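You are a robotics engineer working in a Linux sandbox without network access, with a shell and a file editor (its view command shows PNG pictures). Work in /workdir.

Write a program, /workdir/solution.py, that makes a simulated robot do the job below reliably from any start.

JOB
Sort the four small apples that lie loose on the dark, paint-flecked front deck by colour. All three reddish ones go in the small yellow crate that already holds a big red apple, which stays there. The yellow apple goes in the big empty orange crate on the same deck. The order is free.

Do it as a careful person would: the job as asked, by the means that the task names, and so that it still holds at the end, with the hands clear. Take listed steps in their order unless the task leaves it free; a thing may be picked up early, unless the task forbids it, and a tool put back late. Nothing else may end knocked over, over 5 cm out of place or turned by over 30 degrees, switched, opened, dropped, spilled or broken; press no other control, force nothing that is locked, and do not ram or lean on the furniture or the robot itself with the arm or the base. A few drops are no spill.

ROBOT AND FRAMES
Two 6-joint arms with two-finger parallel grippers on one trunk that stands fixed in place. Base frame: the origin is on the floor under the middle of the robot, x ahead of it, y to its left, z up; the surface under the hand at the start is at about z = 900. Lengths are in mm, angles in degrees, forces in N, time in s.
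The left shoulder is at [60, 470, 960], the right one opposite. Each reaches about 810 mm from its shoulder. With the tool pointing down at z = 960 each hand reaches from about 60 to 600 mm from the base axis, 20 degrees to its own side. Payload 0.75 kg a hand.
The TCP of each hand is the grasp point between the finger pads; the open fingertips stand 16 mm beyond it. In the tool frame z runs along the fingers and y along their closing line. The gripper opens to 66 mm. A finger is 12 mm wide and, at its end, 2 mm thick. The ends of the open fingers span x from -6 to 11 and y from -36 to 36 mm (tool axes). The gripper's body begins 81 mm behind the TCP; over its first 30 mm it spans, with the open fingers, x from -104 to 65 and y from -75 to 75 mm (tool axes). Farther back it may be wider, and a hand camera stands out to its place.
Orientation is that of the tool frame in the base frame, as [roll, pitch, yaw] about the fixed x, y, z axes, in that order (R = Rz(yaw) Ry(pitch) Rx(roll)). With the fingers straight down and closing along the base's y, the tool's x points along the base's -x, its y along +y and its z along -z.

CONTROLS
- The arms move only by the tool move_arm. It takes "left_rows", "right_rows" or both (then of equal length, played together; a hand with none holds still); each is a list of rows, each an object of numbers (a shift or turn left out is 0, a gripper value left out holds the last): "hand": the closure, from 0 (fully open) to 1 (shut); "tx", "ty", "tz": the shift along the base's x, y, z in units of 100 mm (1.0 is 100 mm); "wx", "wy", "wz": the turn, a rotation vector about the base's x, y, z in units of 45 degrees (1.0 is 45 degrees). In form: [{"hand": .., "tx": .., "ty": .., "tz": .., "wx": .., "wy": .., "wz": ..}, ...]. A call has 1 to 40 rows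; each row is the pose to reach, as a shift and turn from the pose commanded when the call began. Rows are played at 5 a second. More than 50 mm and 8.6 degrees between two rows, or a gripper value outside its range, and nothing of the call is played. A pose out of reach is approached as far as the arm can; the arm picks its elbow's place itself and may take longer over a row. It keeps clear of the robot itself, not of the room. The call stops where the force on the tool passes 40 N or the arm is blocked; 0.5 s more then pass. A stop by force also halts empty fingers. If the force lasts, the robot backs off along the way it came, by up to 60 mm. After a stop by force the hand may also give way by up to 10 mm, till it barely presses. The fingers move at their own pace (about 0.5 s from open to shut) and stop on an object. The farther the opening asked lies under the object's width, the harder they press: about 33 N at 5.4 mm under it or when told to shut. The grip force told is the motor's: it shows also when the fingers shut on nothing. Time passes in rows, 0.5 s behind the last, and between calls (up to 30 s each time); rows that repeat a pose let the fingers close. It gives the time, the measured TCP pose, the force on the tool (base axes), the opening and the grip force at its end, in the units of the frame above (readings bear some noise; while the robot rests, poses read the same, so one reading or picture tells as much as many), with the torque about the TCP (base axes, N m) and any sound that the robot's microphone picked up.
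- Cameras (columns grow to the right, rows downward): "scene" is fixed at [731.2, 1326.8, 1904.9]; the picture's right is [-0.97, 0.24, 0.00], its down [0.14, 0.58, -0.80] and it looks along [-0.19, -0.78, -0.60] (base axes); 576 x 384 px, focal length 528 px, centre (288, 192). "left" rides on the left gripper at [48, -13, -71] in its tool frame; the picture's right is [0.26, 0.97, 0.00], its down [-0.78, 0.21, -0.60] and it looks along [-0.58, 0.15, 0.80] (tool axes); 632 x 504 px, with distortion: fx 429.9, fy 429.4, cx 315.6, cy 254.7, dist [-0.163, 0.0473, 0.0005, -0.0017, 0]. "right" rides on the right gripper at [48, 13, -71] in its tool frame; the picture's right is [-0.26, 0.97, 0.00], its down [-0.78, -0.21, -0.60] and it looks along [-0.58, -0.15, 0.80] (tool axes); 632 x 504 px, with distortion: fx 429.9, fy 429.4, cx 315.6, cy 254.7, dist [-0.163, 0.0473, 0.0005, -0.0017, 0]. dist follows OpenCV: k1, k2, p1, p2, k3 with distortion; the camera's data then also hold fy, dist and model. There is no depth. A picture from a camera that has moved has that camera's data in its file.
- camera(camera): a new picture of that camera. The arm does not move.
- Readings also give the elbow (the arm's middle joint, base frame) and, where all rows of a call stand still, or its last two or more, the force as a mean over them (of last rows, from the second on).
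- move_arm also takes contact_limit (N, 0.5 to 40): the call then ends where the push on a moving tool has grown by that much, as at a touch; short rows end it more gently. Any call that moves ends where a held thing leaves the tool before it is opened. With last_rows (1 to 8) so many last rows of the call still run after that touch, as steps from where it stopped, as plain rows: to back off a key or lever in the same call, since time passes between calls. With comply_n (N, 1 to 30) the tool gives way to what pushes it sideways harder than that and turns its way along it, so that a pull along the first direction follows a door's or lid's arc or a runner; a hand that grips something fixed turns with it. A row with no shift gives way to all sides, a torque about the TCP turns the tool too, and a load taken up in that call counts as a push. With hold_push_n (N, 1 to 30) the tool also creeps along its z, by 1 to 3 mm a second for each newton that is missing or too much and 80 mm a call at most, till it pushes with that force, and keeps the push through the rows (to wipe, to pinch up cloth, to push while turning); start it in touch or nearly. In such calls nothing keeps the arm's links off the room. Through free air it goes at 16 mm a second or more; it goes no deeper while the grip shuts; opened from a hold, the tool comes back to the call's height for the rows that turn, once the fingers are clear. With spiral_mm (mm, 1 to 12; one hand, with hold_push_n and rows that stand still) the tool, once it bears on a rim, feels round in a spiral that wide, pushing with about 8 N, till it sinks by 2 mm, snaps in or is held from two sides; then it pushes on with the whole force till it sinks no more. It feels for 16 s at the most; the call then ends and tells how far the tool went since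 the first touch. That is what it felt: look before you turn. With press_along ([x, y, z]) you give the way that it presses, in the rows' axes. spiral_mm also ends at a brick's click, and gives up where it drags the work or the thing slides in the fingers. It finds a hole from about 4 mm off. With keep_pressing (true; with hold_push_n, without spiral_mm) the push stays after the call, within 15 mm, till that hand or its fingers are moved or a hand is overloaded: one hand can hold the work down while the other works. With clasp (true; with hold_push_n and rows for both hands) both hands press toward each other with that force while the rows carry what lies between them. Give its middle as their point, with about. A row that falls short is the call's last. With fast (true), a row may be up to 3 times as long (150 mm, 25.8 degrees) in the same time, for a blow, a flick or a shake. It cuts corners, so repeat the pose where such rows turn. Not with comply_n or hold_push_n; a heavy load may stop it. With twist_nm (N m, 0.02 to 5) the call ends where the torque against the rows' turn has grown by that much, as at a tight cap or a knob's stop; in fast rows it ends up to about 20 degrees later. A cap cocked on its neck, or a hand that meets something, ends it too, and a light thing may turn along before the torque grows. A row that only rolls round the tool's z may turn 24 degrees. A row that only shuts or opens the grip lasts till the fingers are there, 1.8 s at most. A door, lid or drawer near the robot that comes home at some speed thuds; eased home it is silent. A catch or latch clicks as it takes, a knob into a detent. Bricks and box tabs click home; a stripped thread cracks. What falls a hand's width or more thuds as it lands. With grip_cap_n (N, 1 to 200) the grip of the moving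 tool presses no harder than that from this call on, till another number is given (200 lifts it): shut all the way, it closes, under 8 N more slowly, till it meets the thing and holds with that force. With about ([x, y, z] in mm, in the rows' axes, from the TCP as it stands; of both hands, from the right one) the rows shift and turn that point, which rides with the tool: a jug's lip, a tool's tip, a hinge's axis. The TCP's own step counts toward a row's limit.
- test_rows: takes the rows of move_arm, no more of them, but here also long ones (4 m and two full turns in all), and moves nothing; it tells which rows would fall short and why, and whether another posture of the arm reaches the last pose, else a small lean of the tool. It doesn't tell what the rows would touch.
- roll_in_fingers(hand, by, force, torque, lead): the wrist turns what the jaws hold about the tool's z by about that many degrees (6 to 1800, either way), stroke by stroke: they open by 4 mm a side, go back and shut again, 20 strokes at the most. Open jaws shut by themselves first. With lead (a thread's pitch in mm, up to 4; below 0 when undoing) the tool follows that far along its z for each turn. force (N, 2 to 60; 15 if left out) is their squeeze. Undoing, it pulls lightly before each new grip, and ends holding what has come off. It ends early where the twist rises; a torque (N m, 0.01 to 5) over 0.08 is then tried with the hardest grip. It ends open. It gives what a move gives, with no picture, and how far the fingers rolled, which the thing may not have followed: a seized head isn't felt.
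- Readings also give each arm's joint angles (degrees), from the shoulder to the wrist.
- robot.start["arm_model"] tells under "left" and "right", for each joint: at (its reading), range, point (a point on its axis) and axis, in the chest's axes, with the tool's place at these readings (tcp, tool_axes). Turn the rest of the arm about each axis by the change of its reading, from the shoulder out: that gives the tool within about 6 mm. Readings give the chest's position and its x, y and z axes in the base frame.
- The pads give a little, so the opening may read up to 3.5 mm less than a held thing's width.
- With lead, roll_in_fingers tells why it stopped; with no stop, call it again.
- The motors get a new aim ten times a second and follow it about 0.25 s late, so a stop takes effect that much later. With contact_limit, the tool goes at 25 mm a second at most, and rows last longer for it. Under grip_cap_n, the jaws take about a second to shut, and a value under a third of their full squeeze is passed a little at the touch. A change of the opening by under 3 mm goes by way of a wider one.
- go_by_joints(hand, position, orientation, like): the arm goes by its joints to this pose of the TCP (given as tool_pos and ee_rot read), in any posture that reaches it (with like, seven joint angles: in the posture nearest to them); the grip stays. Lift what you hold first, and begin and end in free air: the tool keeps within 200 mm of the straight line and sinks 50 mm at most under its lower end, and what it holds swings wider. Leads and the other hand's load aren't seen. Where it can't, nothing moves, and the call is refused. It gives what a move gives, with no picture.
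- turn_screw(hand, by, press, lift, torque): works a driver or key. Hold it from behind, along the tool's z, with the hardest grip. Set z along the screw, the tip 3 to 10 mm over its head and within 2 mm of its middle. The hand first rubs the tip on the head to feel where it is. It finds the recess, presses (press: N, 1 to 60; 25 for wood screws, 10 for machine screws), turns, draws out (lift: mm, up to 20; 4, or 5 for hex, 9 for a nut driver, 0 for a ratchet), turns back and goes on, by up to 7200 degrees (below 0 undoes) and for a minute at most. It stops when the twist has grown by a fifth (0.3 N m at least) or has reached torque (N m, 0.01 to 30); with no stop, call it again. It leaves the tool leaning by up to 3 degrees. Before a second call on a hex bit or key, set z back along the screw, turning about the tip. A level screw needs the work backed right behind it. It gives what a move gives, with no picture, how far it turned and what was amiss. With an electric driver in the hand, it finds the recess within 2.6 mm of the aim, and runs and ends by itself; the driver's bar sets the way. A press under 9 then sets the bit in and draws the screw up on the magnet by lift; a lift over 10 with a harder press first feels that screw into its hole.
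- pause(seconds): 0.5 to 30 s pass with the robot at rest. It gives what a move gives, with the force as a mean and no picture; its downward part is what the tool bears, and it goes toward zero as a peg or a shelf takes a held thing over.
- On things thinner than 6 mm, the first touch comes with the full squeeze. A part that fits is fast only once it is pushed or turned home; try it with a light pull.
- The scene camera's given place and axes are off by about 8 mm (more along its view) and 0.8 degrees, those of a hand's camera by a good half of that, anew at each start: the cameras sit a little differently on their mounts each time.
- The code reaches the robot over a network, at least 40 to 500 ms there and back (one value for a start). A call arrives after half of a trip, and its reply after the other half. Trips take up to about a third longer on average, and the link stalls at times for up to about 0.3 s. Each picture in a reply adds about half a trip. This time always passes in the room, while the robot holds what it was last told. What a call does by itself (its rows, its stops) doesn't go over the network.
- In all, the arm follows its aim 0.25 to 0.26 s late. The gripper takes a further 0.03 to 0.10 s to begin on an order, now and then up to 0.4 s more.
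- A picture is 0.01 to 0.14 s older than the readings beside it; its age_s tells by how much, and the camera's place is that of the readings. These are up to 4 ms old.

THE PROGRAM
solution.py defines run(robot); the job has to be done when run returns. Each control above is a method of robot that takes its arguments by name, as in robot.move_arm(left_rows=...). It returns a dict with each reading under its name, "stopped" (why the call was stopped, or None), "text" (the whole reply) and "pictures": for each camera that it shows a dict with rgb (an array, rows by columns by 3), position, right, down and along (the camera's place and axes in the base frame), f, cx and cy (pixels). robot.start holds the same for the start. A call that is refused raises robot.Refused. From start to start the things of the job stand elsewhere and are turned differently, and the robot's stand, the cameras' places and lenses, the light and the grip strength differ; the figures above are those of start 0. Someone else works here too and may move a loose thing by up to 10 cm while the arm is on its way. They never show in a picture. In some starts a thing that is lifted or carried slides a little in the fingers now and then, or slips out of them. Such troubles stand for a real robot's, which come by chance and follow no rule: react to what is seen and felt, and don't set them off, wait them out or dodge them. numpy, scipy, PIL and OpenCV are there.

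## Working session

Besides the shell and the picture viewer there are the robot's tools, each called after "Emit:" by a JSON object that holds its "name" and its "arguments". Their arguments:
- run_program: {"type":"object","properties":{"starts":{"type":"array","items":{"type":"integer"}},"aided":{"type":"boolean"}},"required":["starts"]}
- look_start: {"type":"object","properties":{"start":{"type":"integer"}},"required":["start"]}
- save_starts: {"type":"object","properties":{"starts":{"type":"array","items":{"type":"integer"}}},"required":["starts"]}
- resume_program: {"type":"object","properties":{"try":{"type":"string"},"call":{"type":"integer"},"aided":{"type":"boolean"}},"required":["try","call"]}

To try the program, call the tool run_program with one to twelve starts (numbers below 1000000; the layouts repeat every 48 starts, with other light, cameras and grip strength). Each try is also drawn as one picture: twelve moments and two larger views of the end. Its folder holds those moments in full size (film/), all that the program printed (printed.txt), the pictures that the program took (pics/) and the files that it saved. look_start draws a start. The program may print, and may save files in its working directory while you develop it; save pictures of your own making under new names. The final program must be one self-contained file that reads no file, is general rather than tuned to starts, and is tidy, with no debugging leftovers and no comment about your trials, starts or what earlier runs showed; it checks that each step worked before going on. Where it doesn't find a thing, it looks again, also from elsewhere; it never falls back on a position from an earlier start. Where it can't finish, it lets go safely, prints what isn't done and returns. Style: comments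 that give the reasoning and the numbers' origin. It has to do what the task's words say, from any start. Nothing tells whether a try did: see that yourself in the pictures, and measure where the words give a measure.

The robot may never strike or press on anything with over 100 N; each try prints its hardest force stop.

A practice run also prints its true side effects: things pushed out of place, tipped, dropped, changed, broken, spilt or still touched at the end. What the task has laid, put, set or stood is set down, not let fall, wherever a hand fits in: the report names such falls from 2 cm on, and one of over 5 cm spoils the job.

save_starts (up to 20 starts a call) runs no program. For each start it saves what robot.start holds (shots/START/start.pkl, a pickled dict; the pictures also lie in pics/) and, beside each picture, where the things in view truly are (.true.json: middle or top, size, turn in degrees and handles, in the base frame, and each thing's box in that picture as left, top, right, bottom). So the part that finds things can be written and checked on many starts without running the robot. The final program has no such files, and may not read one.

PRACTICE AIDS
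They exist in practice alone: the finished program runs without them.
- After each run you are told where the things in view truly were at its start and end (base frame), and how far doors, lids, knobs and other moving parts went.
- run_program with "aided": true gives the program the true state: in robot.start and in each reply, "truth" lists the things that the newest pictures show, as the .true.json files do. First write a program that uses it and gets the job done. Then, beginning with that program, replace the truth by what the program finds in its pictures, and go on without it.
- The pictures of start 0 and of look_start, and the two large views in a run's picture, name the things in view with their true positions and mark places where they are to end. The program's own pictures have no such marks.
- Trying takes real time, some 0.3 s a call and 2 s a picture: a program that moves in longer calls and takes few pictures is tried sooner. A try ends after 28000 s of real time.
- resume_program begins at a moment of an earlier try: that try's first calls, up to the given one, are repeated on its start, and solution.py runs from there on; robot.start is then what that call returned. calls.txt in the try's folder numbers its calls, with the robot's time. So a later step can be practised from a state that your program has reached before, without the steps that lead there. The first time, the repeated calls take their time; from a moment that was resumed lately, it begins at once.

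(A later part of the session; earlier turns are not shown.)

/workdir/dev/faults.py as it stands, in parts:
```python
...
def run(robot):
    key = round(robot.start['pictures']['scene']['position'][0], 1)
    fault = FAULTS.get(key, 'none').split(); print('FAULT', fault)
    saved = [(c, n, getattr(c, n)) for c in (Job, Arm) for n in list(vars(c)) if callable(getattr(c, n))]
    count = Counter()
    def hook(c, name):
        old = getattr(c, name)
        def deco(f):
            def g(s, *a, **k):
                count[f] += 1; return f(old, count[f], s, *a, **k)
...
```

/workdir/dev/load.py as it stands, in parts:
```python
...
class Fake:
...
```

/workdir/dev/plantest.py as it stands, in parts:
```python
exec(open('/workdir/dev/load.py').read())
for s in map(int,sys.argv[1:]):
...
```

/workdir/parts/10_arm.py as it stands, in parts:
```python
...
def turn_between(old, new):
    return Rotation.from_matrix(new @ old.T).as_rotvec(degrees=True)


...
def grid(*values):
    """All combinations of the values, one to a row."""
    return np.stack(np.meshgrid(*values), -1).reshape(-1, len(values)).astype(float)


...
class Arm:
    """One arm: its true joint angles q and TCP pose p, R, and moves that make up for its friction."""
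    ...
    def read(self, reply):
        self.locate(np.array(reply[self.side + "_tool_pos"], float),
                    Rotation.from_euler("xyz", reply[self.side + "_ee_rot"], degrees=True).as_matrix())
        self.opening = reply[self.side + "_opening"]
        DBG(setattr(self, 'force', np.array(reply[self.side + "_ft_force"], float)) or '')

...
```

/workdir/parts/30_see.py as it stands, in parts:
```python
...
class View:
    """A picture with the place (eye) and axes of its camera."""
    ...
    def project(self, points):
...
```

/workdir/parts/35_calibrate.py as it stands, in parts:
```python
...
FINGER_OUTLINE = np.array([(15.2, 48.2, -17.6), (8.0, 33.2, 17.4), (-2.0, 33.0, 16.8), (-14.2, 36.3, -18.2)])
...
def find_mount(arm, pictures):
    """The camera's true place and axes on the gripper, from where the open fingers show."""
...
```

```bash
cd /workdir && cut -c1-200 runs/021_start110/dbg.txt | head -130; grep "down\|map" runs/021_start96/dbg.txt | cut -c1-200
```

```text
#25   short 13.6 [-4.8  5.9 11.3] [ -54.7  -26.1  106.6    0.2   41.5 -145.1]
#31   short 10.0 [-5.6  3.5  7.5] [-44.2 -25.9  98.6  39.1  74.1 164.1]
#33 align 0y:47/48 0o:35/35 1y:7/16 2y:23/30 2o:4/4 3y:17/27 4y:17/21 5o:30/31 6y:14/16 6o:19/20 7y:24/24 7o:7/7 8o:21/22
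#33 recheck 0.5 0.1
#33 calib [-1.7  0.8 -1.3  4.8  2.5  0.2  5.6 -1.6 -6.4 -0.4  0.6  0. ] [-1.5 -0.1 -0.3  3.  -2.7 -1.2 -9.4  3.3 -1.8  0.3  0.2 -0. ] [array([ 645.4, -171. ,   89.2]), array([537.3, 406.5, 159.8])] TR
#34 map y[459.  18.  30.]±6 r[ 412. -287.   34.]±5 r[429. -83.  32.]±5 r[ 445. -173.   34.]±5 b@y[ 706. -269.   43.]±8
#39 plan right yellow [459.9  20.5  30.1] 30.3 snug False slant 2.0 cost 0.6 0.5 q [52. 42. 55. -2. 58.  3.] TRUE 58.0 [ 2.1 -7.5 -0.1] narrow@93
#43 SETBACK the apple isn't where it was [(array([ 288.9,  473.3, 1185.4]), array([ -8.9,   0.4, -12.1])), (array([ 436.2,   -7.4, 1026.7]), array([ 8.2, 10. ,  0.2]))]
#44 map y[459.  17.  30.]±6 r[432. -94.  33.]±4 r[ 445. -173.   34.]±5 r[ 412. -287.   34.]±5 b@y[ 706. -269.   43.]±8
#48 plan right red [432.9 -85.6  33.6] 31.7 snug False slant 2.5 cost 0.5 0.2 q [ 50.  36.  61. -11.  80. -97.] TRUE 60.0 [ 3.1 -8.4 -1.2] narrow@91
#55   seen [ 2.6  1.6 54.6] 34.0 100.0 0.0 room 17.7 off [ 1.6  1.5 -2.4]
#57   seen [ 1.3  2.4 34.6] 34.5 96.9 0.0 room 17.7 off [ 2.8  1.4 -0.6]
#60   grip 59.6 [-1.1  0.8 -0.6] [-5.9 -7.5  2.3]
#61   held  RELERR [-11.4   1.7  -2. ] tilt 0
#66   put 0.3 gap 17.7 18.9 spot [ 599.4 -242.7  935.5] tip 0.7 lean 10.3 q [  25.   43.   48.   -4.   80. -148.] 188.1 59.6
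#66 SETBACK the apple has slid by 9 mm in the fingers [ 590.2 -247.6 1044.9] [-20.7  -9.4 -10.3] 59.6
#70   put 4.3 gap 8.3 9.1 spot [ 606.9 -255.2  935.5] tip 3.4 lean 14.0 q [  25.   42.   51.  -10.   76. -137.] 194.5 59.6
#71   hover [-0.6  0.7 -2.2]
#72   short 11.8 [ 1.7  0.  11.7] [  25.1   40.7   51.2   -9.9   76.2 -136.9]
#72   short 14.0 [ 1.7  0.  13.9] [  25.1   40.7   51.2   -9.9   76.2 -136.9]
#73   down  [ 2.9  0.2 13.5] [ 0.5  0.5 12.7] 59.4 RELERR [-14.2  -2.  -12. ] tilt 2
#80   short 7.4 [ 0.3 -1.3  7.3] [ 20.7  24.6  47.7   8.7  74.8 140.2]
#82 map r[ 448. -174.   35.]±3 y[459.  18.  30.]±6 r[ 412. -287.   34.]±5 r@y[ 598. -247.   30.]±5 b@y[ 704. -267.   43.]±7
#85 plan right red [ 425.6 -294.4   34.8] 32.4 snug False slant 4.2 cost 1.4 0.9 q [ 26.  -5. 128.   2.  21.  -1.] TRUE 61.0 [-2.6  4.4 -2.3] narrow@51
#91   seen [10.6 -0.6 55.6] 32.7 86.0 4.6 room 21.1 off [-0.9 -1.   0.5]
#93   seen [ 4.9  0.5 36. ] 32.6 97.7 2.3 room 21.1 off [ 0.5 -1.1  1. ]
#96   grip 55.6 [-1.9 -0.9 -0.1] [-1.3  0.3  7.6]
#97   held  RELERR [-0.2  8.7 -0.4] tilt 0
#103   put 0.2 gap 17.8 17.8 spot [ 675.8 -157.   936. ] tip 3.5 lean 39.0 q [29. 48. 45. -8. 48. 15.] 162.5 55.6
#103 SETBACK the apple has slid by 4 mm in the fingers [ 668.8 -161.8 1041.2] [-22.5 -14.9  -9.7] 55.6
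#107   put 0.5 gap 17.6 17.6 spot [ 676.4 -157.1  936. ] tip 2.8 lean 38.2 q [28. 48. 45. -5. 49. 11.] 163.4 55.6
#107 SETBACK the apple has slid by 5 mm in the fingers [ 664.4 -164.  1038.8] [3.6 2.9 5. ] 55.6
#111   put 1.8 gap 17.2 17.2 spot [ 673.6 -162.9  936. ] tip 2.1 lean 37.6 q [ 29.  46.  48. -10.  50.  17.] 169.9 55.6
#111 SETBACK the apple has slid by 6 mm in the fingers [ 659.7 -169.1 1045.8] [26.  14.9  3.9] 55.6
#115   put 0.6 gap 20.7 20.7 spot [ 675.8 -155.3  936. ] tip 3.7 lean 39.3 q [29. 48. 45. -8. 48. 16.] 162.9 55.6
#115 SETBACK the apple has slid by 4 mm in the fingers [ 669.  -160.3 1042.7] [-23.3 -14.6  -8.8] 55.6
#119   put 0.2 gap 18.2 18.2 spot [ 676.5 -156.4  936. ] tip 3.8 lean 39.2 q [29. 48. 45. -8. 48. 15.] 162.3 55.6
#119 SETBACK the apple has slid by 5 mm in the fingers [ 670.3 -160.  1042.4] [-20.1 -10.7  -6.4] 55.6
#123   put 0.6 gap 21.4 21.4 spot [ 662.2 -135.7  936. ] tip 3.6 lean 39.1 q [29. 48. 46.  3. 47. -5.] 163.5 55.6
#123 SETBACK the apple has slid by 9 mm in the fingers [ 658.8 -138.1 1042.1] [0.9 1.1 4.6] 55.6
#128   put 0.5 gap 20.0 20.0 spot [ 413.8 -293.3  929. ] tip 0.2 lean 35.4 q [ 27.  -7. 130.   0.  22.   1.] 305.9 55.6
#128 SETBACK the apple has slid by 8 mm in the fingers [ 404.1 -298.4 1046.8] [10.   7.   2.6] 55.6
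#132   put 0.1 gap 17.0 17.0 spot [ 411.2 -296.4  929. ] tip 0.2 lean 35.4 q [ 27.  -6. 130.   1.  21.   1.] 305.8 55.6
#132 SETBACK the apple has slid by 7 mm in the fingers [ 408.  -297.6 1045.6] [-9.6 -3.2 -3.7] 55.6
#136   put 0.7 gap 17.0 17.0 spot [ 413.8 -293.3  929. ] tip 0.2 lean 35.4 q [ 27.  -4. 128.   1.  21.   1.] 305.3 55.6
#136 SETBACK the apple has slid by 7 mm in the fingers [ 417.1 -291.5 1044.8] [-8.  -6.3 -5.4] 55.6
#140   put 0.1 gap 17.3 17.3 spot [ 413.8 -293.3  929. ] tip 0.2 lean 35.4 q [ 27.  -6. 129.   1.  21.   1.] 305.7 55.6
#140 SETBACK the apple has slid by 7 mm in the fingers [ 409.1 -294.7 1043.9] [10.1  6.5  2. ] 55.6
#147 map r[ 454. -177.   35.]±7 y[460.  18.  30.]±6 r[ 490. -316.   32.]±28 r@y[ 594. -264.   31.]±8 b@y[ 695. -282.   42.]±8
#150 plan right red [ 459.3 -175.8   34. ] 33.6 snug True slant 1.3 cost 2.0 1.8 q [ 30.  12. 108.  34.  30. -55.] TRUE 66.0 [-6.3 -4.2  0.4] narrow@63
#156   seen [17.9 -4.2 47.5] 33.0 70.2 7.9 room 16.2 off [-0.3 -0.4 -0.2]
#158   seen [ 8.9  0.3 30.7] 32.5 95.0 5.0 room 16.2 off [-0.1 -0.1 -1. ]
#161   grip 54.2 [-0.4  1.4 -0.5] [ 0.7 -1.1  5.4]
#162   held  RELERR [ 5.9 22.9  1.7] tilt 4
#164   STOP stopped in row 4 (right hand): the held thing left the tool; the commanded pose is now the measured one [ 27.6   6.2 111.8  38.1  31.3 -60.6] 292.0 [ 2.3 -0.6  5.7]
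#164 SETBACK the right arm: stopped in row 4 (right hand): the held thing left the tool; the commanded pose is now the measured one [ 452.1 -197.7  952.7] [ 2.3 -0.6  5.7] 0.0
#166   short 7.0 [ 0.6 -1.2  6.9] [ 27.6  -2.6 109.9  37.2  33.7 -59.8]
#169   short 9.3 [ 0.1 -1.1  9.3] [ 27.5  -2.8 109.6  37.3  34.1 -59.8]
#175 SETBACK the red apple slipped out of the fingers [(array([ 288.9,  473.3, 1185.4]), array([ -8.9,   0.4, -12.1])), (array([ 602.1, -204.5, 1115.3]), array([-19.8,  -7.8,  -9.6]))]
#176 map r[ 464. -159.   34.]±4 y[460.  18.  30.]±6 r[ 499. -308.   34.]±8 r@y[ 597. -253.   33.]±4 b@y[ 695. -282.   42.]±8
#179 plan right red [ 462.8 -165.    34.5] 33.9 snug True slant 2.1 cost 1.4 1.1 q [ 34.  13. 104.  19.  31. -32.] TRUE 66.0 [ 5.2 -3.  -0. ] narrow@62
#185   seen [14.2 -8.3 54.2] 30.4 46.9 46.8 room 19.2 off [ 0.5 -1.3 -0.6]
#185 SETBACK the apple isn't in front of the fingers [(array([ 288.9,  473.3, 1185.4]), array([ -8.9,   0.4, -12.1])), (array([ 444.4, -190. ,  980. ]), array([ 1.1, -0.5,  5.7]))]
#186 map r[ 462. -163.   33.]±8 y[460.  18.  30.]±6 r[ 499. -308.   34.]±8 r@y[ 597. -253.   33.]±4 b@y[ 695. -282.   42.]±8
#189 plan right red [ 495.  -309.6   34.7] 33.9 snug True slant 1.2 cost 5.1 4.7 q [ 27.  12. 102. -19.  49.  49.] TRUE 61.0 [ 3.  -1.4  2.8] narrow@161
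#194   seen [ 6.7 -3.5 58.5] 32.5 100.0 0.0 room 11.0 off [-1.7  0.7 -0.1]
#196   seen [ 1.3 -2.1 36.6] 32.7 100.0 0.0 room 11.0 off [-0.6  1.7  0.1]
#199   grip 56.0 [-0.8  0.5 -1.9] [-0.5 -0.3  3.8]
#200   held  RELERR [ 0.1 -3.8  4.5] tilt 137
#205   put 0.3 gap 15.4 15.0 spot [ 646.9 -182.   937.6] tip 4.1 lean 27.7 q [26. 46. 44.  3. 62. -7.] 169.7 56.0
#205 SETBACK the apple has slid by 4 mm in the fingers [ 638.9 -184.8 1042. ] [-22.7 -12.   -9.7] 56.0
#209   put 1.0 gap 13.4 13.4 spot [ 631.2 -188.   937.6] tip 2.3 lean 23.0 q [ 24.  46.  43.   8.  69. -25.] 171.5 56.0
#210   hover [-0.2 -2.3 -4. ]
#211   short 7.1 [-0.1 -3.  -6.4] [ 24.2  45.4  44.2   7.4  68.9 -25.1]
#212   down  [ 0.3 -3.1 -4.2] [-13.4  -7.1  -1.7] 56.0 RELERR [-3.5  5.1  8.7] tilt 139
#214   short 7.5 [-0.   0.2  7.5] [ 24.6  41.5  42.1   7.2  70.8 -24.8]
#218 map r[ 462. -163.   33.]±8 y[460.  18.  30.]±6 r@y[ 597. -253.   33.]±4 r@y[ 644. -157.   32.]±4 b@y[ 705. -269.   43.]±8
#221 plan right red [ 462.7 -164.6   34.4] 33.4 snug True slant 1.0 cost 6.3 1.8 q [ 34.  12. 109.  26.  23. 144.] TRUE 66.0 [ 5.3 -3.4 -0. ] narrow@62
#227   seen [ 5.8  2.6 62.1] 34.5 82.3 14.6 room 22.7 off [1.  0.7 1.4]
#229   seen [ 5.  -0.4 36.1] 35.7 95.8 4.2 room 22.7 off [ 1.2  0.4 -0. ]
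#232   grip 59.6 [-0.4  0.1  0.1] [3.2 0.5 8.2]
#233   held  RELERR [-11.6  -5.   -1.2] tilt 4
#242   put 4.1 gap 9.2 8.6 spot [ 711.9 -147.8  937.1] tip 8.2 lean 46.9 q [  29.   54.   38.  -14.   43. -155.] 134.7 59.6
#242 SETBACK the apple has slid by 12 mm in the fingers [ 704.  -152.1 1040.9] [4.5 4.  3.9] 59.6
#247   put 6.6 gap 9.7 9.6 spot [673.9 -75.  937.1] tip 95.5 lean 57.1 q [ 35.  52.  46. -11.  25.  -5.] 143.4 59.6
#247 SETBACK the apple has slid by 6 mm in the fingers [ 676.8  -71.9 1038.9] [3.6 3.7 6. ] 59.6
#252   put 5.4 gap 7.3 7.3 spot [ 710.5 -154.8  937.1] tip 8.3 lean 44.6 q [  29.   55.   36.  -14.   46. -150.] 132.9 59.6
#252 SETBACK the apple has slid by 8 mm in the fingers [ 701.6 -158.2 1040.5] [-18.4 -11.6  -6.9] 59.6
#257   put 6.7 gap 10.1 10.1 spot [671.6 -84.3 937.1] tip 91.1 lean 54.0 q [ 35.  52.  43. -17.  32.  -5.] 140.5 59.6
#257 SETBACK the apple has slid by 7 mm in the fingers [ 674.9  -80.9 1038.5] [-1.6 -1.2  2.5] 59.6
#262   put 7.7 gap 8.8 8.8 spot [675.  -62.9 937.1] tip 15.0 lean 50.5 q [ 33.  56.  37.   6.  37. 156.] 128.3 59.6
#262 SETBACK the apple has slid by 5 mm in the fingers [ 671.   -65.4 1040.7] [-6.6 -4.3 -0.4] 59.6
#268   put 5.3 gap 7.1 7.1 spot [ 710.3 -153.9  937.2] tip 6.5 lean 44.3 q [  29.   54.   37.  -15.   47. -152.] 134.7 59.6
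#268 SETBACK the apple has slid by 10 mm in the fingers [ 698.9 -158.6 1051.3] [ 5.5  2.1 -7. ] 59.6
#274   put 5.0 gap 16.4 16.5 spot [ 461.8 -152.4  930.1] tip 79.0 lean 39.1 q [ 39.  15. 103.  -0.  23.   1.] 279.3 59.6
#274 SETBACK the apple has slid by 13 mm in the fingers [ 470.1 -146.5 1045.8] [12.4 10.4  1.1] 59.6
#279   put 0.5 gap 15.9 15.9 spot [ 461.7 -150.7  930.1] tip 0.4 lean 39.6 q [ 37.  13. 108.  12.  20. 162.] 286.3 59.6
#279 SETBACK the apple has slid by 4 mm in the fingers [ 454.1 -153.8 1047.8] [12.   9.7  2.4] 59.6
#283   put 0.6 gap 14.4 14.4 spot [ 465.2 -156.8  930.1] tip 0.6 lean 39.5 q [ 36.  12. 109.  16.  20. 158.] 287.4 59.6
#284   hover [-0.9 -1.  -1.2]
#285   short 9.6 [1.5 0.1 9.5] [ 35.9  11.2 109.4  16.6  19.6 157.5]
#285   short 10.8 [ 1.6  0.2 10.7] [ 35.9  11.2 109.4  16.6  19.6 157.5]
#286   down  [ 2.2  0.6 10. ] [-8.  -6.9  9.2] 59.6 RELERR [-15.1  -5.5  -9.2] tilt 4
#292 map r[ 453. -154.   34.]±4 y[459.  18.  30.]±6 r@y[ 644. -157.   32.]±4 b@y[ 705. -269.   43.]±8 r@y[ 594. -279.   30.]±13
#299 plan left red [ 451.6 -157.1   32.7] 33.5 snug True slant 20.9 cost 36.6 36.9 q [-51.  58.  42. -54.  30.  65.] TRUE 66.0 [ 6.4 -4.9  1.6] narrow@67
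#306   seen [ 3.8 -2.5 54.5] 32.6 80.8 3.6 room 11.8 off [ 1.5  1.1 -0.6]
#308   seen [ 3.6 -1.8 34.2] 31.4 68.5 12.8 room 11.8 off [ 1.1  1.6 -1.2]
#311   grip 64.2 [ 3.6 -1.3  2.2] [-2.3  2.2  6.5]
#312   held  RELERR [  3.  -11.9   2.8] tilt 4
#318   put 0.6 gap 18.8 18.8 spot [ 447.6 -104.8  930.1] tip 5.8 lean 59.1 q [-55.  43.  67. -17.  12.  25.] 187.3 64.2
#319   hover [-0.9  0.3 -4.2]
#321   down  [-1.5 -0.2  0.9] [ 3.  -4.3  5.1] 64.2 RELERR [  4.2 -11.4   2. ] tilt 4
#324   loose? 64.4
#330   loose? 64.8
#334   short 7.8 [-0.7 -3.3  7. ] [-54.8  42.7  66.  -17.   12.   69.1]
#336   loose? 64.8
#342   loose? 57.0
#348 map r[ 453. -129.   33.]±4 y[458.  13.  29.]±4 r@y[ 644. -157.   32.]±4 b@y[ 705. -269.   43.]±8 r@y[ 595. -271.   31.]±10
#350 plan left yellow [458.4  15.   28.8] 29.8 snug False slant 0.9 cost 0.3 0.6 q [-49.  44.  50.   1.  68.  -2.] TRUE 58.0 [ 3.6 -2.   1.1] narrow@93
#356   seen [ 2.5 -0.9 55.9] 29.2 100.0 0.0 room 14.9 off [ 0.1  1.2 -1.8]
#358   seen [ 3.7 -1.  36.3] 28.8 99.9 0.1 room 14.9 off [0.9 0.5 0.1]
#361   grip 55.2 [-0.9 -1.  -3.7] [ 9.1 -9.9 10. ]
#362   held  RELERR [ 3.6 -0.8  1.1] tilt 3
#368   put 0.8 gap 19.1 19.1 spot [563.1 410.7 933.8] tip 0.3 lean 18.7 q [-7. 22. 86. -0. 53.  1.] 263.0 55.2
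#369   hover [-1.3  0.8 -0.8]
#371   down  [-0.2  1.5  0.8] [-7.4  0.1  2.4] 55.2 RELERR [ 2.4  0.5 -0.5] tilt 3
#377 map r[ 453. -129.   33.]±4 y@o[566. 415.  30.]±4 r@y[ 644. -157.   32.]±4 b@y[ 705. -269.   43.]±8 r@y[ 595. -271.   31.]±10
#381 plan right red [ 456.3 -125.5   34.5] 33.5 snug True slant 0.8 cost 4.1 0.1 q [43. 27. 76. -5. 66. 21.] TRUE 66.0 [ 2.7 -8.5 -0. ] narrow@62
#385 SETBACK the apple isn't where it was [(array([ 289.2,  474.8, 1184.6]), array([9.9, 1.5, 8.9])), (array([ 441.3, -131.8, 1023.4]), array([-11.9, -13.1,  -6.6]))]
#386 map r[ 451. -141.   34.]±5 y@o[566. 415.  30.]±4 r@y[ 644. -157.   32.]±4 b@y[ 705. -269.   43.]±8 r@y[ 595. -271.   31.]±10
#29 map r[490. -70.  31.]±6 r[ 483. -262.   33.]±5 r[ 488. -164.   33.]±5 y[513.  42.  30.]±8 b@y[ 741. -273.   42.]±8
#53   down  [-1.   1.4 -1.7] [-3.1 -0.5  2.6] 53.2 RELERR [ 1.1 -1.7  4.7] tilt 3
#59 map r[490. -70.  31.]±6 r[ 483. -262.   33.]±5 r[ 488. -164.   33.]±5 y@o[510. 523.  30.]±4 b@y[ 741. -273.   42.]±8
#84   down  [-0.3  0.4  1. ] [-2.5 -0.7  5.8] 54.0 RELERR [-0.   1.7  1. ] tilt 5
#91 map r[ 483. -262.   33.]±5 r[ 487. -161.   33.]±3 r@y[ 640. -242.   31.]±4 y@o[510. 523.  30.]±4 b@y[ 741. -273.   42.]±8
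#115   down  [-1.1  0.5  6. ] [5.2 1.7 9.5] 57.8 RELERR [-3.1 -1.3 -3.3] tilt 14
#121 map r[ 487. -161.   33.]±3 r@y[ 640. -242.   31.]±4 y@o[510. 523.  30.]±4 r@y[ 695. -112.   33.]±5 b@y[ 741. -273.   42.]±8
#144   down  [ 0.2 -0.8  2.7] [4.8 1.6 7.4] 63.8 RELERR [ 4.3  6.5 -0.2] tilt 11
#152 map r@y[ 640. -243.   31.]±4 y@o[510. 523.  30.]±4 r@y[ 695. -112.   33.]±5 r@y[ 689. -180.   35.]±6 b@y[ 741. -273.   42.]±8
#155 map r@y[ 640. -243.   31.]±4 y@o[510. 523.  30.]±4 r@y[ 695. -112.   33.]±5 r@y[ 689. -180.   35.]±6 b@y[ 741. -273.   42.]±8
```

View /workdir/runs/021_start96/film.png

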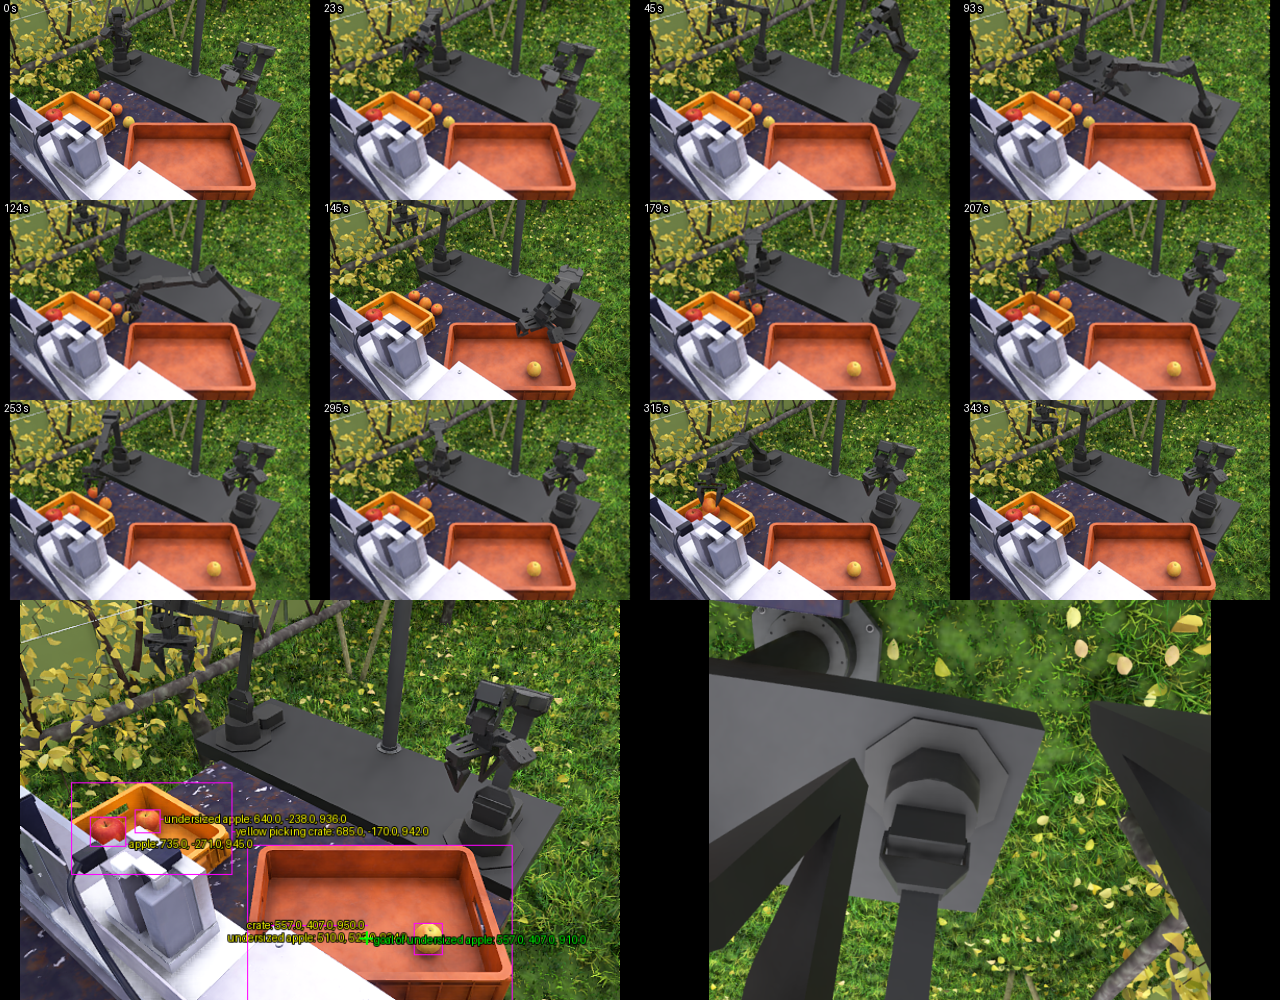

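```bash
cd /workdir && cat > dev/mountdata.py <<'E'
import pickle,glob,os,numpy as np
os.makedirs('/tmp/mount',exist_ok=True)
for f in sorted(glob.glob('/workdir/runs/0*/log.pkl')):
    name=f.split('/')[-2];o='/tmp/mount/%s.pkl'%name
    if os.path.exists(o):continue
    log,_=pickle.load(open(f,'rb'));st=dict(log[0][2])
    st['pictures']={k:v for k,v in st['pictures'].items() if k!='scene'}
    pickle.dump((st,{s:[r['pictures'][s] for n,k,r in log if n=='camera' and k['camera']==s][:4] for s in('left','right')}),open(o,'wb'))
E
python dev/mountdata.py; cat > dev/mounttest.py <<'E'
exec(open('/workdir/dev/load.py').read())
ims=[]
for name in sys.argv[1:]:
    run,s=name.split(':');st,P=pickle.load(open('/tmp/mount/%s.pkl'%run,'rb'));arm=Arm(Fake(st),s)
    eye,axes=find_mount(arm,P[s]);print(name,eye-arm.given_lens,turn_between(arm.given_axes.T,axes.T))
    v=View(P[s][0],eye,axes)
    for rgb in [p['rgb'] for p in P[s]]+[st['pictures'][s]['rgb'],np.repeat(np.exp(np.mean([np.log(np.clip(View(p).rgb.max(2),30,130)) for p in P[s]],0))[...,None]*1.9,3,2).astype('u1')]:
        im=np.ascontiguousarray(rgb[...,::-1])
        for o in(FINGER_OUTLINE,FINGER_OUTLINE*[1,-1,1]):
            for a,b in zip(o,o[1:]):
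                for q in v.project(np.linspace(a,b,12)):cv2.circle(im,tuple(q.round().astype(int)),1,(0,255,0),-1)
        ims.append(im)
cv2.imwrite('g.png',util.grid(ims,3))
E
python dev/mounttest.py 021_start110:right
```

```text
021_start110:right [ 6.9 -9.2  1.3] [ 0.  -1.2  0.3]
```

View /workdir/g.png

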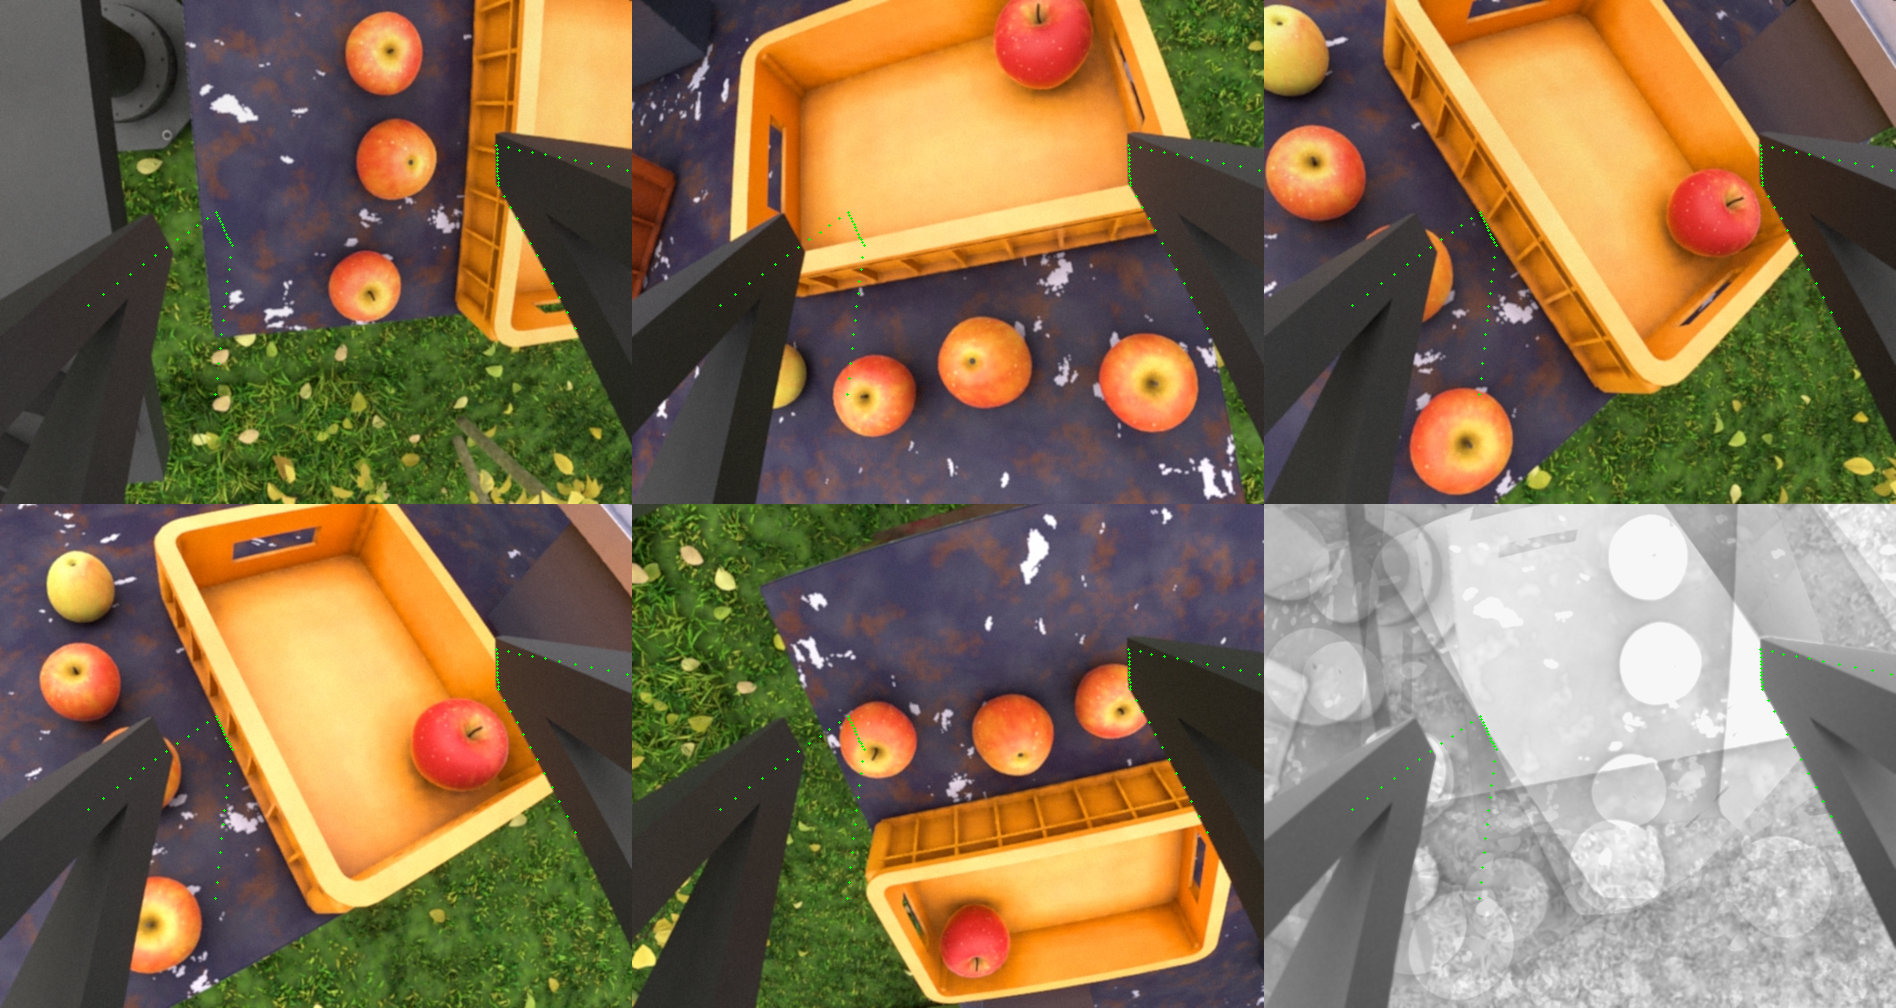

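```bash
cd /workdir && ls parts dev && cat parts/35_calibrate.py && cat dev/mounttest.py dev/mountdata.py dev/load.py && ls /tmp/mount | wc -l
```

```text
dev:
aligntest.py
base.py
bundle.py
caltest.py
colour.py
coltest.py
debug.py
design.py
dettest.py
e1.py
e2.py
e3.py
e4.py
e5.py
e6.py
faults.py
faults_t.py
fingerfit.py
gripfit.py
heldtest.py
hull.npy
hull.py
infos.py
joints.py
kin.py
lag.py
load.py
logger.py
mkfaults.py
models.py
mount.pkl
mountdata.py
mounttest.py
moved.py
parts_v1
plantest.py
posefit.py
replay.py
scenetest.py
shape.py
sub.py
truecal.py
util.py

parts:
10_arm.py
20_things.py
30_see.py
35_calibrate.py
40_plan.py
50_job.py


# ---------------------------------------------------------------------------------------------
# Calibration
# ---------------------------------------------------------------------------------------------

# The outline that an open finger shows the hand's camera, in the tool frame (measured in its
# pictures): down the outer edge, across the tip and up the inner edge.
FINGER_OUTLINE = np.array([(15.2, 48.2, -17.6), (8.0, 33.2, 17.4), (-2.0, 33.0, 16.8), (-14.2, 36.3, -18.2)])
# How far off the scene camera is said to be, and how large the parts of an arm's error usually are.
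SCENE_DOUBT = np.repeat([8, 0.8], 3)
ARM_DOUBT = np.array([1, 0.6, 1, 2.5, 2, 3, 5, 4, 4, 0.45, 0.45, 0.45])


def find_mount(arm, pictures):
    """The camera's true place and axes on the gripper, from where the open fingers show."""
    # The fingers are darker than anything else; the clipping keeps bright things from counting more.
    light = np.mean([np.log(np.clip(View(picture).rgb.max(2), 30, 130)) for picture in pictures], axis=0)
    view = View(pictures[0], arm.given_lens, arm.given_axes)
    lines = [np.linspace(a, b, count)[1:-1] for outline in (FINGER_OUTLINE, FINGER_OUTLINE[::-1] * [1, -1, 1])
             for a, b, count in zip(outline, outline[1:], (22, 9, 22))]
    points = np.vstack(lines)
    normal = unit(np.vstack([np.gradient(view.project(line), axis=0) for line in lines]))[:, ::-1] * [-1, 1]

    def light_at(uv):
        return map_coordinates(light, [uv[..., 1], uv[..., 0]], order=1, cval=np.nan)

    def contrast(shifts):
        uv = view.project(points - shifts[:, None])
        return np.nan_to_num(np.clip(light_at(uv + 4 * normal) - light_at(uv - 4 * normal), -0.3, 0.4)).mean(1)

    shifts = grid(*[range(-14, 15)] * 3)
    error = np.r_[shifts[in_batches(contrast, shifts).argmax()], 0, 0, 0]
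    for reach in (8, 5, 3):
        across = view.shifted(error).project(points) + normal * np.arange(-reach, reach, 0.25)[:, None, None]
        rise = np.nan_to_num(gaussian_filter1d(light_at(across), 3, axis=0, order=1, mode="nearest"))
        edge, found = across[rise.argmax(0), np.arange(len(points))], rise.max(0) > 0.012
        error = least_squares(
            lambda e: np.r_[((view.shifted(e).project(points) - edge) * normal).sum(1)[found], e[:3] / 4, e[3:] / 0.3],
            error, loss="soft_l1").x
    return view.shifted(error).eye, view.shifted(error).axes


def align(scene, looks, crates, apples):
    """Find the errors of the scene camera and of the arms that make all views show the same things.

    looks gives, for each arm, its views with the joint angles that they were taken at. Gives the
    corrected views, the scene's first, and each arm's error, and moves the things to where they then are.
    """
    things = [*crates, *apples]
    first_fits = np.array([thing.fit for thing in things])
    # Neighbouring edge points err together, the more so on apples, which aren't quite balls.
    weights = [0.5] * len(crates) + [0.15] * len(apples)

    def unpack(numbers):
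        errors, fits = np.split(numbers[6:], [len(looks) * len(ARM_DOUBT)])
        errors = dict(zip(looks, errors.reshape(len(looks), -1)))
        views = [view.placed(*arm.camera(q, errors[arm])) for arm in looks for view, q in looks[arm]]
        return [scene.shifted(numbers[:6])] + views, errors, fits.reshape(-1, 3)

    def residuals(numbers):
        views, errors, fits = unpack(numbers)
        parts = [numbers[:6] / SCENE_DOUBT, ((fits - first_fits) / [60, 60, 4]).ravel()]
        for arm, error in errors.items():
            # All of an arm's errors together leave the fingertips only some millimetres off.
            q = np.mean([q for _, q in looks[arm]], axis=0)
            parts += [error / ARM_DOUBT, (arm.pose(q + error[:6])[0] + error[6:9] - arm.pose(q)[0]) / 5]
        return np.concatenate(parts + [weights[t] * misfit(views[v], things[t], fits[t], edge, reach / 3)
                                       for v, t, edge in found])

    numbers = np.concatenate([np.zeros(6), *[rough_error(arm, looks[arm], things) for arm in looks], *first_fits])
    views, errors, _ = unpack(numbers)
    for reach in (25, 15, 8, 4, 4):
        found = [(v, t, edges(view, thing, min(reach, 15), crates) if thing in apples else edges(view, thing, reach))
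                 for v, view in enumerate(views) for t, thing in enumerate(things)]
        found = [item for item in found if len(item[2][0]) > 3]
        numbers = least_squares(residuals, numbers, max_nfev=10, ftol=1e-4).x
        views, errors, fits = unpack(numbers)
        for thing, fit in zip(things, fits):
            thing.fit = fit
    DBG('align', *[f"{v}{'yo'[t]}:{(np.abs(misfit(views[v], things[t], fits[t], e, 10)) < 2).sum()}/{len(e[0])}" for v, t, e in found if t < 2])
    return views, errors


def rough_error(arm, looks, things):
    """A first guess: the wrist's errors, which are the large ones, and a level shift for all others."""
    def cost(guesses):
        total = (norm(guesses[:, 3:], axis=1) / 100) ** 2
        for view, q in looks:
            eye, axes = arm.camera(q, np.pad(guesses, [(0, 0), (3, 4)]))
            back = np.swapaxes(axes, 1, 2) @ view.axes
            for thing in things:
                total -= outline_score(view, thing, thing.fit, lambda points: (points - eye[:, None]) @ back + view.eye)
        return total

    return np.pad(evolve(cost, [(-10, 10)] * 3 + [(-70, 70)] * 2, [5, 4, 7, 50, 50], keep=25)[0][0], (3, 4))
exec(open('/workdir/dev/load.py').read())
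ims=[]
for name in sys.argv[1:]:
    run,s=name.split(':');st,P=pickle.load(open('/tmp/mount/%s.pkl'%run,'rb'));arm=Arm(Fake(st),s)
    eye,axes=find_mount(arm,P[s]);print(name,eye-arm.given_lens,turn_between(arm.given_axes.T,axes.T))
    v=View(P[s][0],eye,axes)
    for rgb in [p['rgb'] for p in P[s]]+[st['pictures'][s]['rgb'],np.repeat(np.exp(np.mean([np.log(np.clip(View(p).rgb.max(2),30,130)) for p in P[s]],0))[...,None]*1.9,3,2).astype('u1')]:
        im=np.ascontiguousarray(rgb[...,::-1])
        for o in(FINGER_OUTLINE,FINGER_OUTLINE*[1,-1,1]):
            for a,b in zip(o,o[1:]):
                for q in v.project(np.linspace(a,b,12)):cv2.circle(im,tuple(q.round().astype(int)),1,(0,255,0),-1)
        ims.append(im)
cv2.imwrite('g.png',util.grid(ims,3))
import pickle,glob,os,numpy as np
os.makedirs('/tmp/mount',exist_ok=True)
for f in sorted(glob.glob('/workdir/runs/0*/log.pkl')):
    name=f.split('/')[-2];o='/tmp/mount/%s.pkl'%name
    if os.path.exists(o):continue
    log,_=pickle.load(open(f,'rb'));st=dict(log[0][2])
    st['pictures']={k:v for k,v in st['pictures'].items() if k!='scene'}
    pickle.dump((st,{s:[r['pictures'][s] for n,k,r in log if n=='camera' and k['camera']==s][:4] for s in('left','right')}),open(o,'wb'))
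import sys,glob,time;sys.path.insert(0,'/workdir/dev')
import util
from util import pics,grid,shot,pickle,json
for _f in sorted(glob.glob('/workdir/parts/*.py')): exec(compile(open(_f).read(),_f,'exec'))
np.set_printoptions(suppress=True,precision=1,linewidth=200)
def DBG(*a,note=None,ev=None,**k):
    if note is not None:note.ev=ev
class Fake:
    Refused=KeyError
    def __init__(s,start): s.start=start
def from_truth(T):
    C={'yellow':Crate('yellow',.48,345,245,85.7),'orange':Crate('orange',.275,490,345,101.5)};A=[]
    for t in T:
        if 'crate' in t['name']: C['yellow' if 'yellow' in t['name'] else 'orange'].fit=np.array([*t['centre'][:2],t['yaw']],float)
    for t in T:
        if 'apple' in t['name']:
            c=np.array(t['centre']);a=Apple([c[0],c[1],np.mean(t['size'])/2],next((k for k in C.values() if k.fit is not None and k.outside(c)<0),None));a.hues=[.6 if t['size'][0]==58 else .2];a.t=t;A.append(a)
    return C,sorted(A,key=lambda a:a.fit[1])
def show(v,things,sc=1):
    im=cv2.resize(np.ascontiguousarray((v.rgb[...,::-1]+np.array([70,0,0])*~v.free[...,None]).clip(0,255).astype('u1')),None,fx=sc,fy=sc)
    for t in things:
        if t.fit is None: continue
        for q in (v.project(t.place(t.fit,t.outline(t.fit,v.eye,96 if isinstance(t,Crate) else 32)[0]))+.5)*sc-.5: cv2.circle(im,tuple(q.round().astype(int)),1,{'red':(0,255,0),'yellow':(255,255,0),'big':(255,255,255)}.get(t.colour,(255,0,255)),-1)
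    return im
def views_of(run):
    log,vs=pickle.load(open(f'/workdir/runs/{run}/log.pkl','rb'));out=[]
    for pic,eye,axes,free,fits,T,n in vs:
        v=View(pic,eye,axes);v.free=np.unpackbits(free)[:v.free.size].reshape(v.free.shape)>0
        C=[Crate('yellow',.48,345,245,85.7),Crate('orange',.275,490,345,101.5)]
        for c,f in zip(C,fits):c.fit=f
        v.C=C;v.T=T;v.n=n;v.is_scene=v.free.shape[0]==384;v.from_hand=not v.is_scene;out.append(v)
    return log,out
80
```

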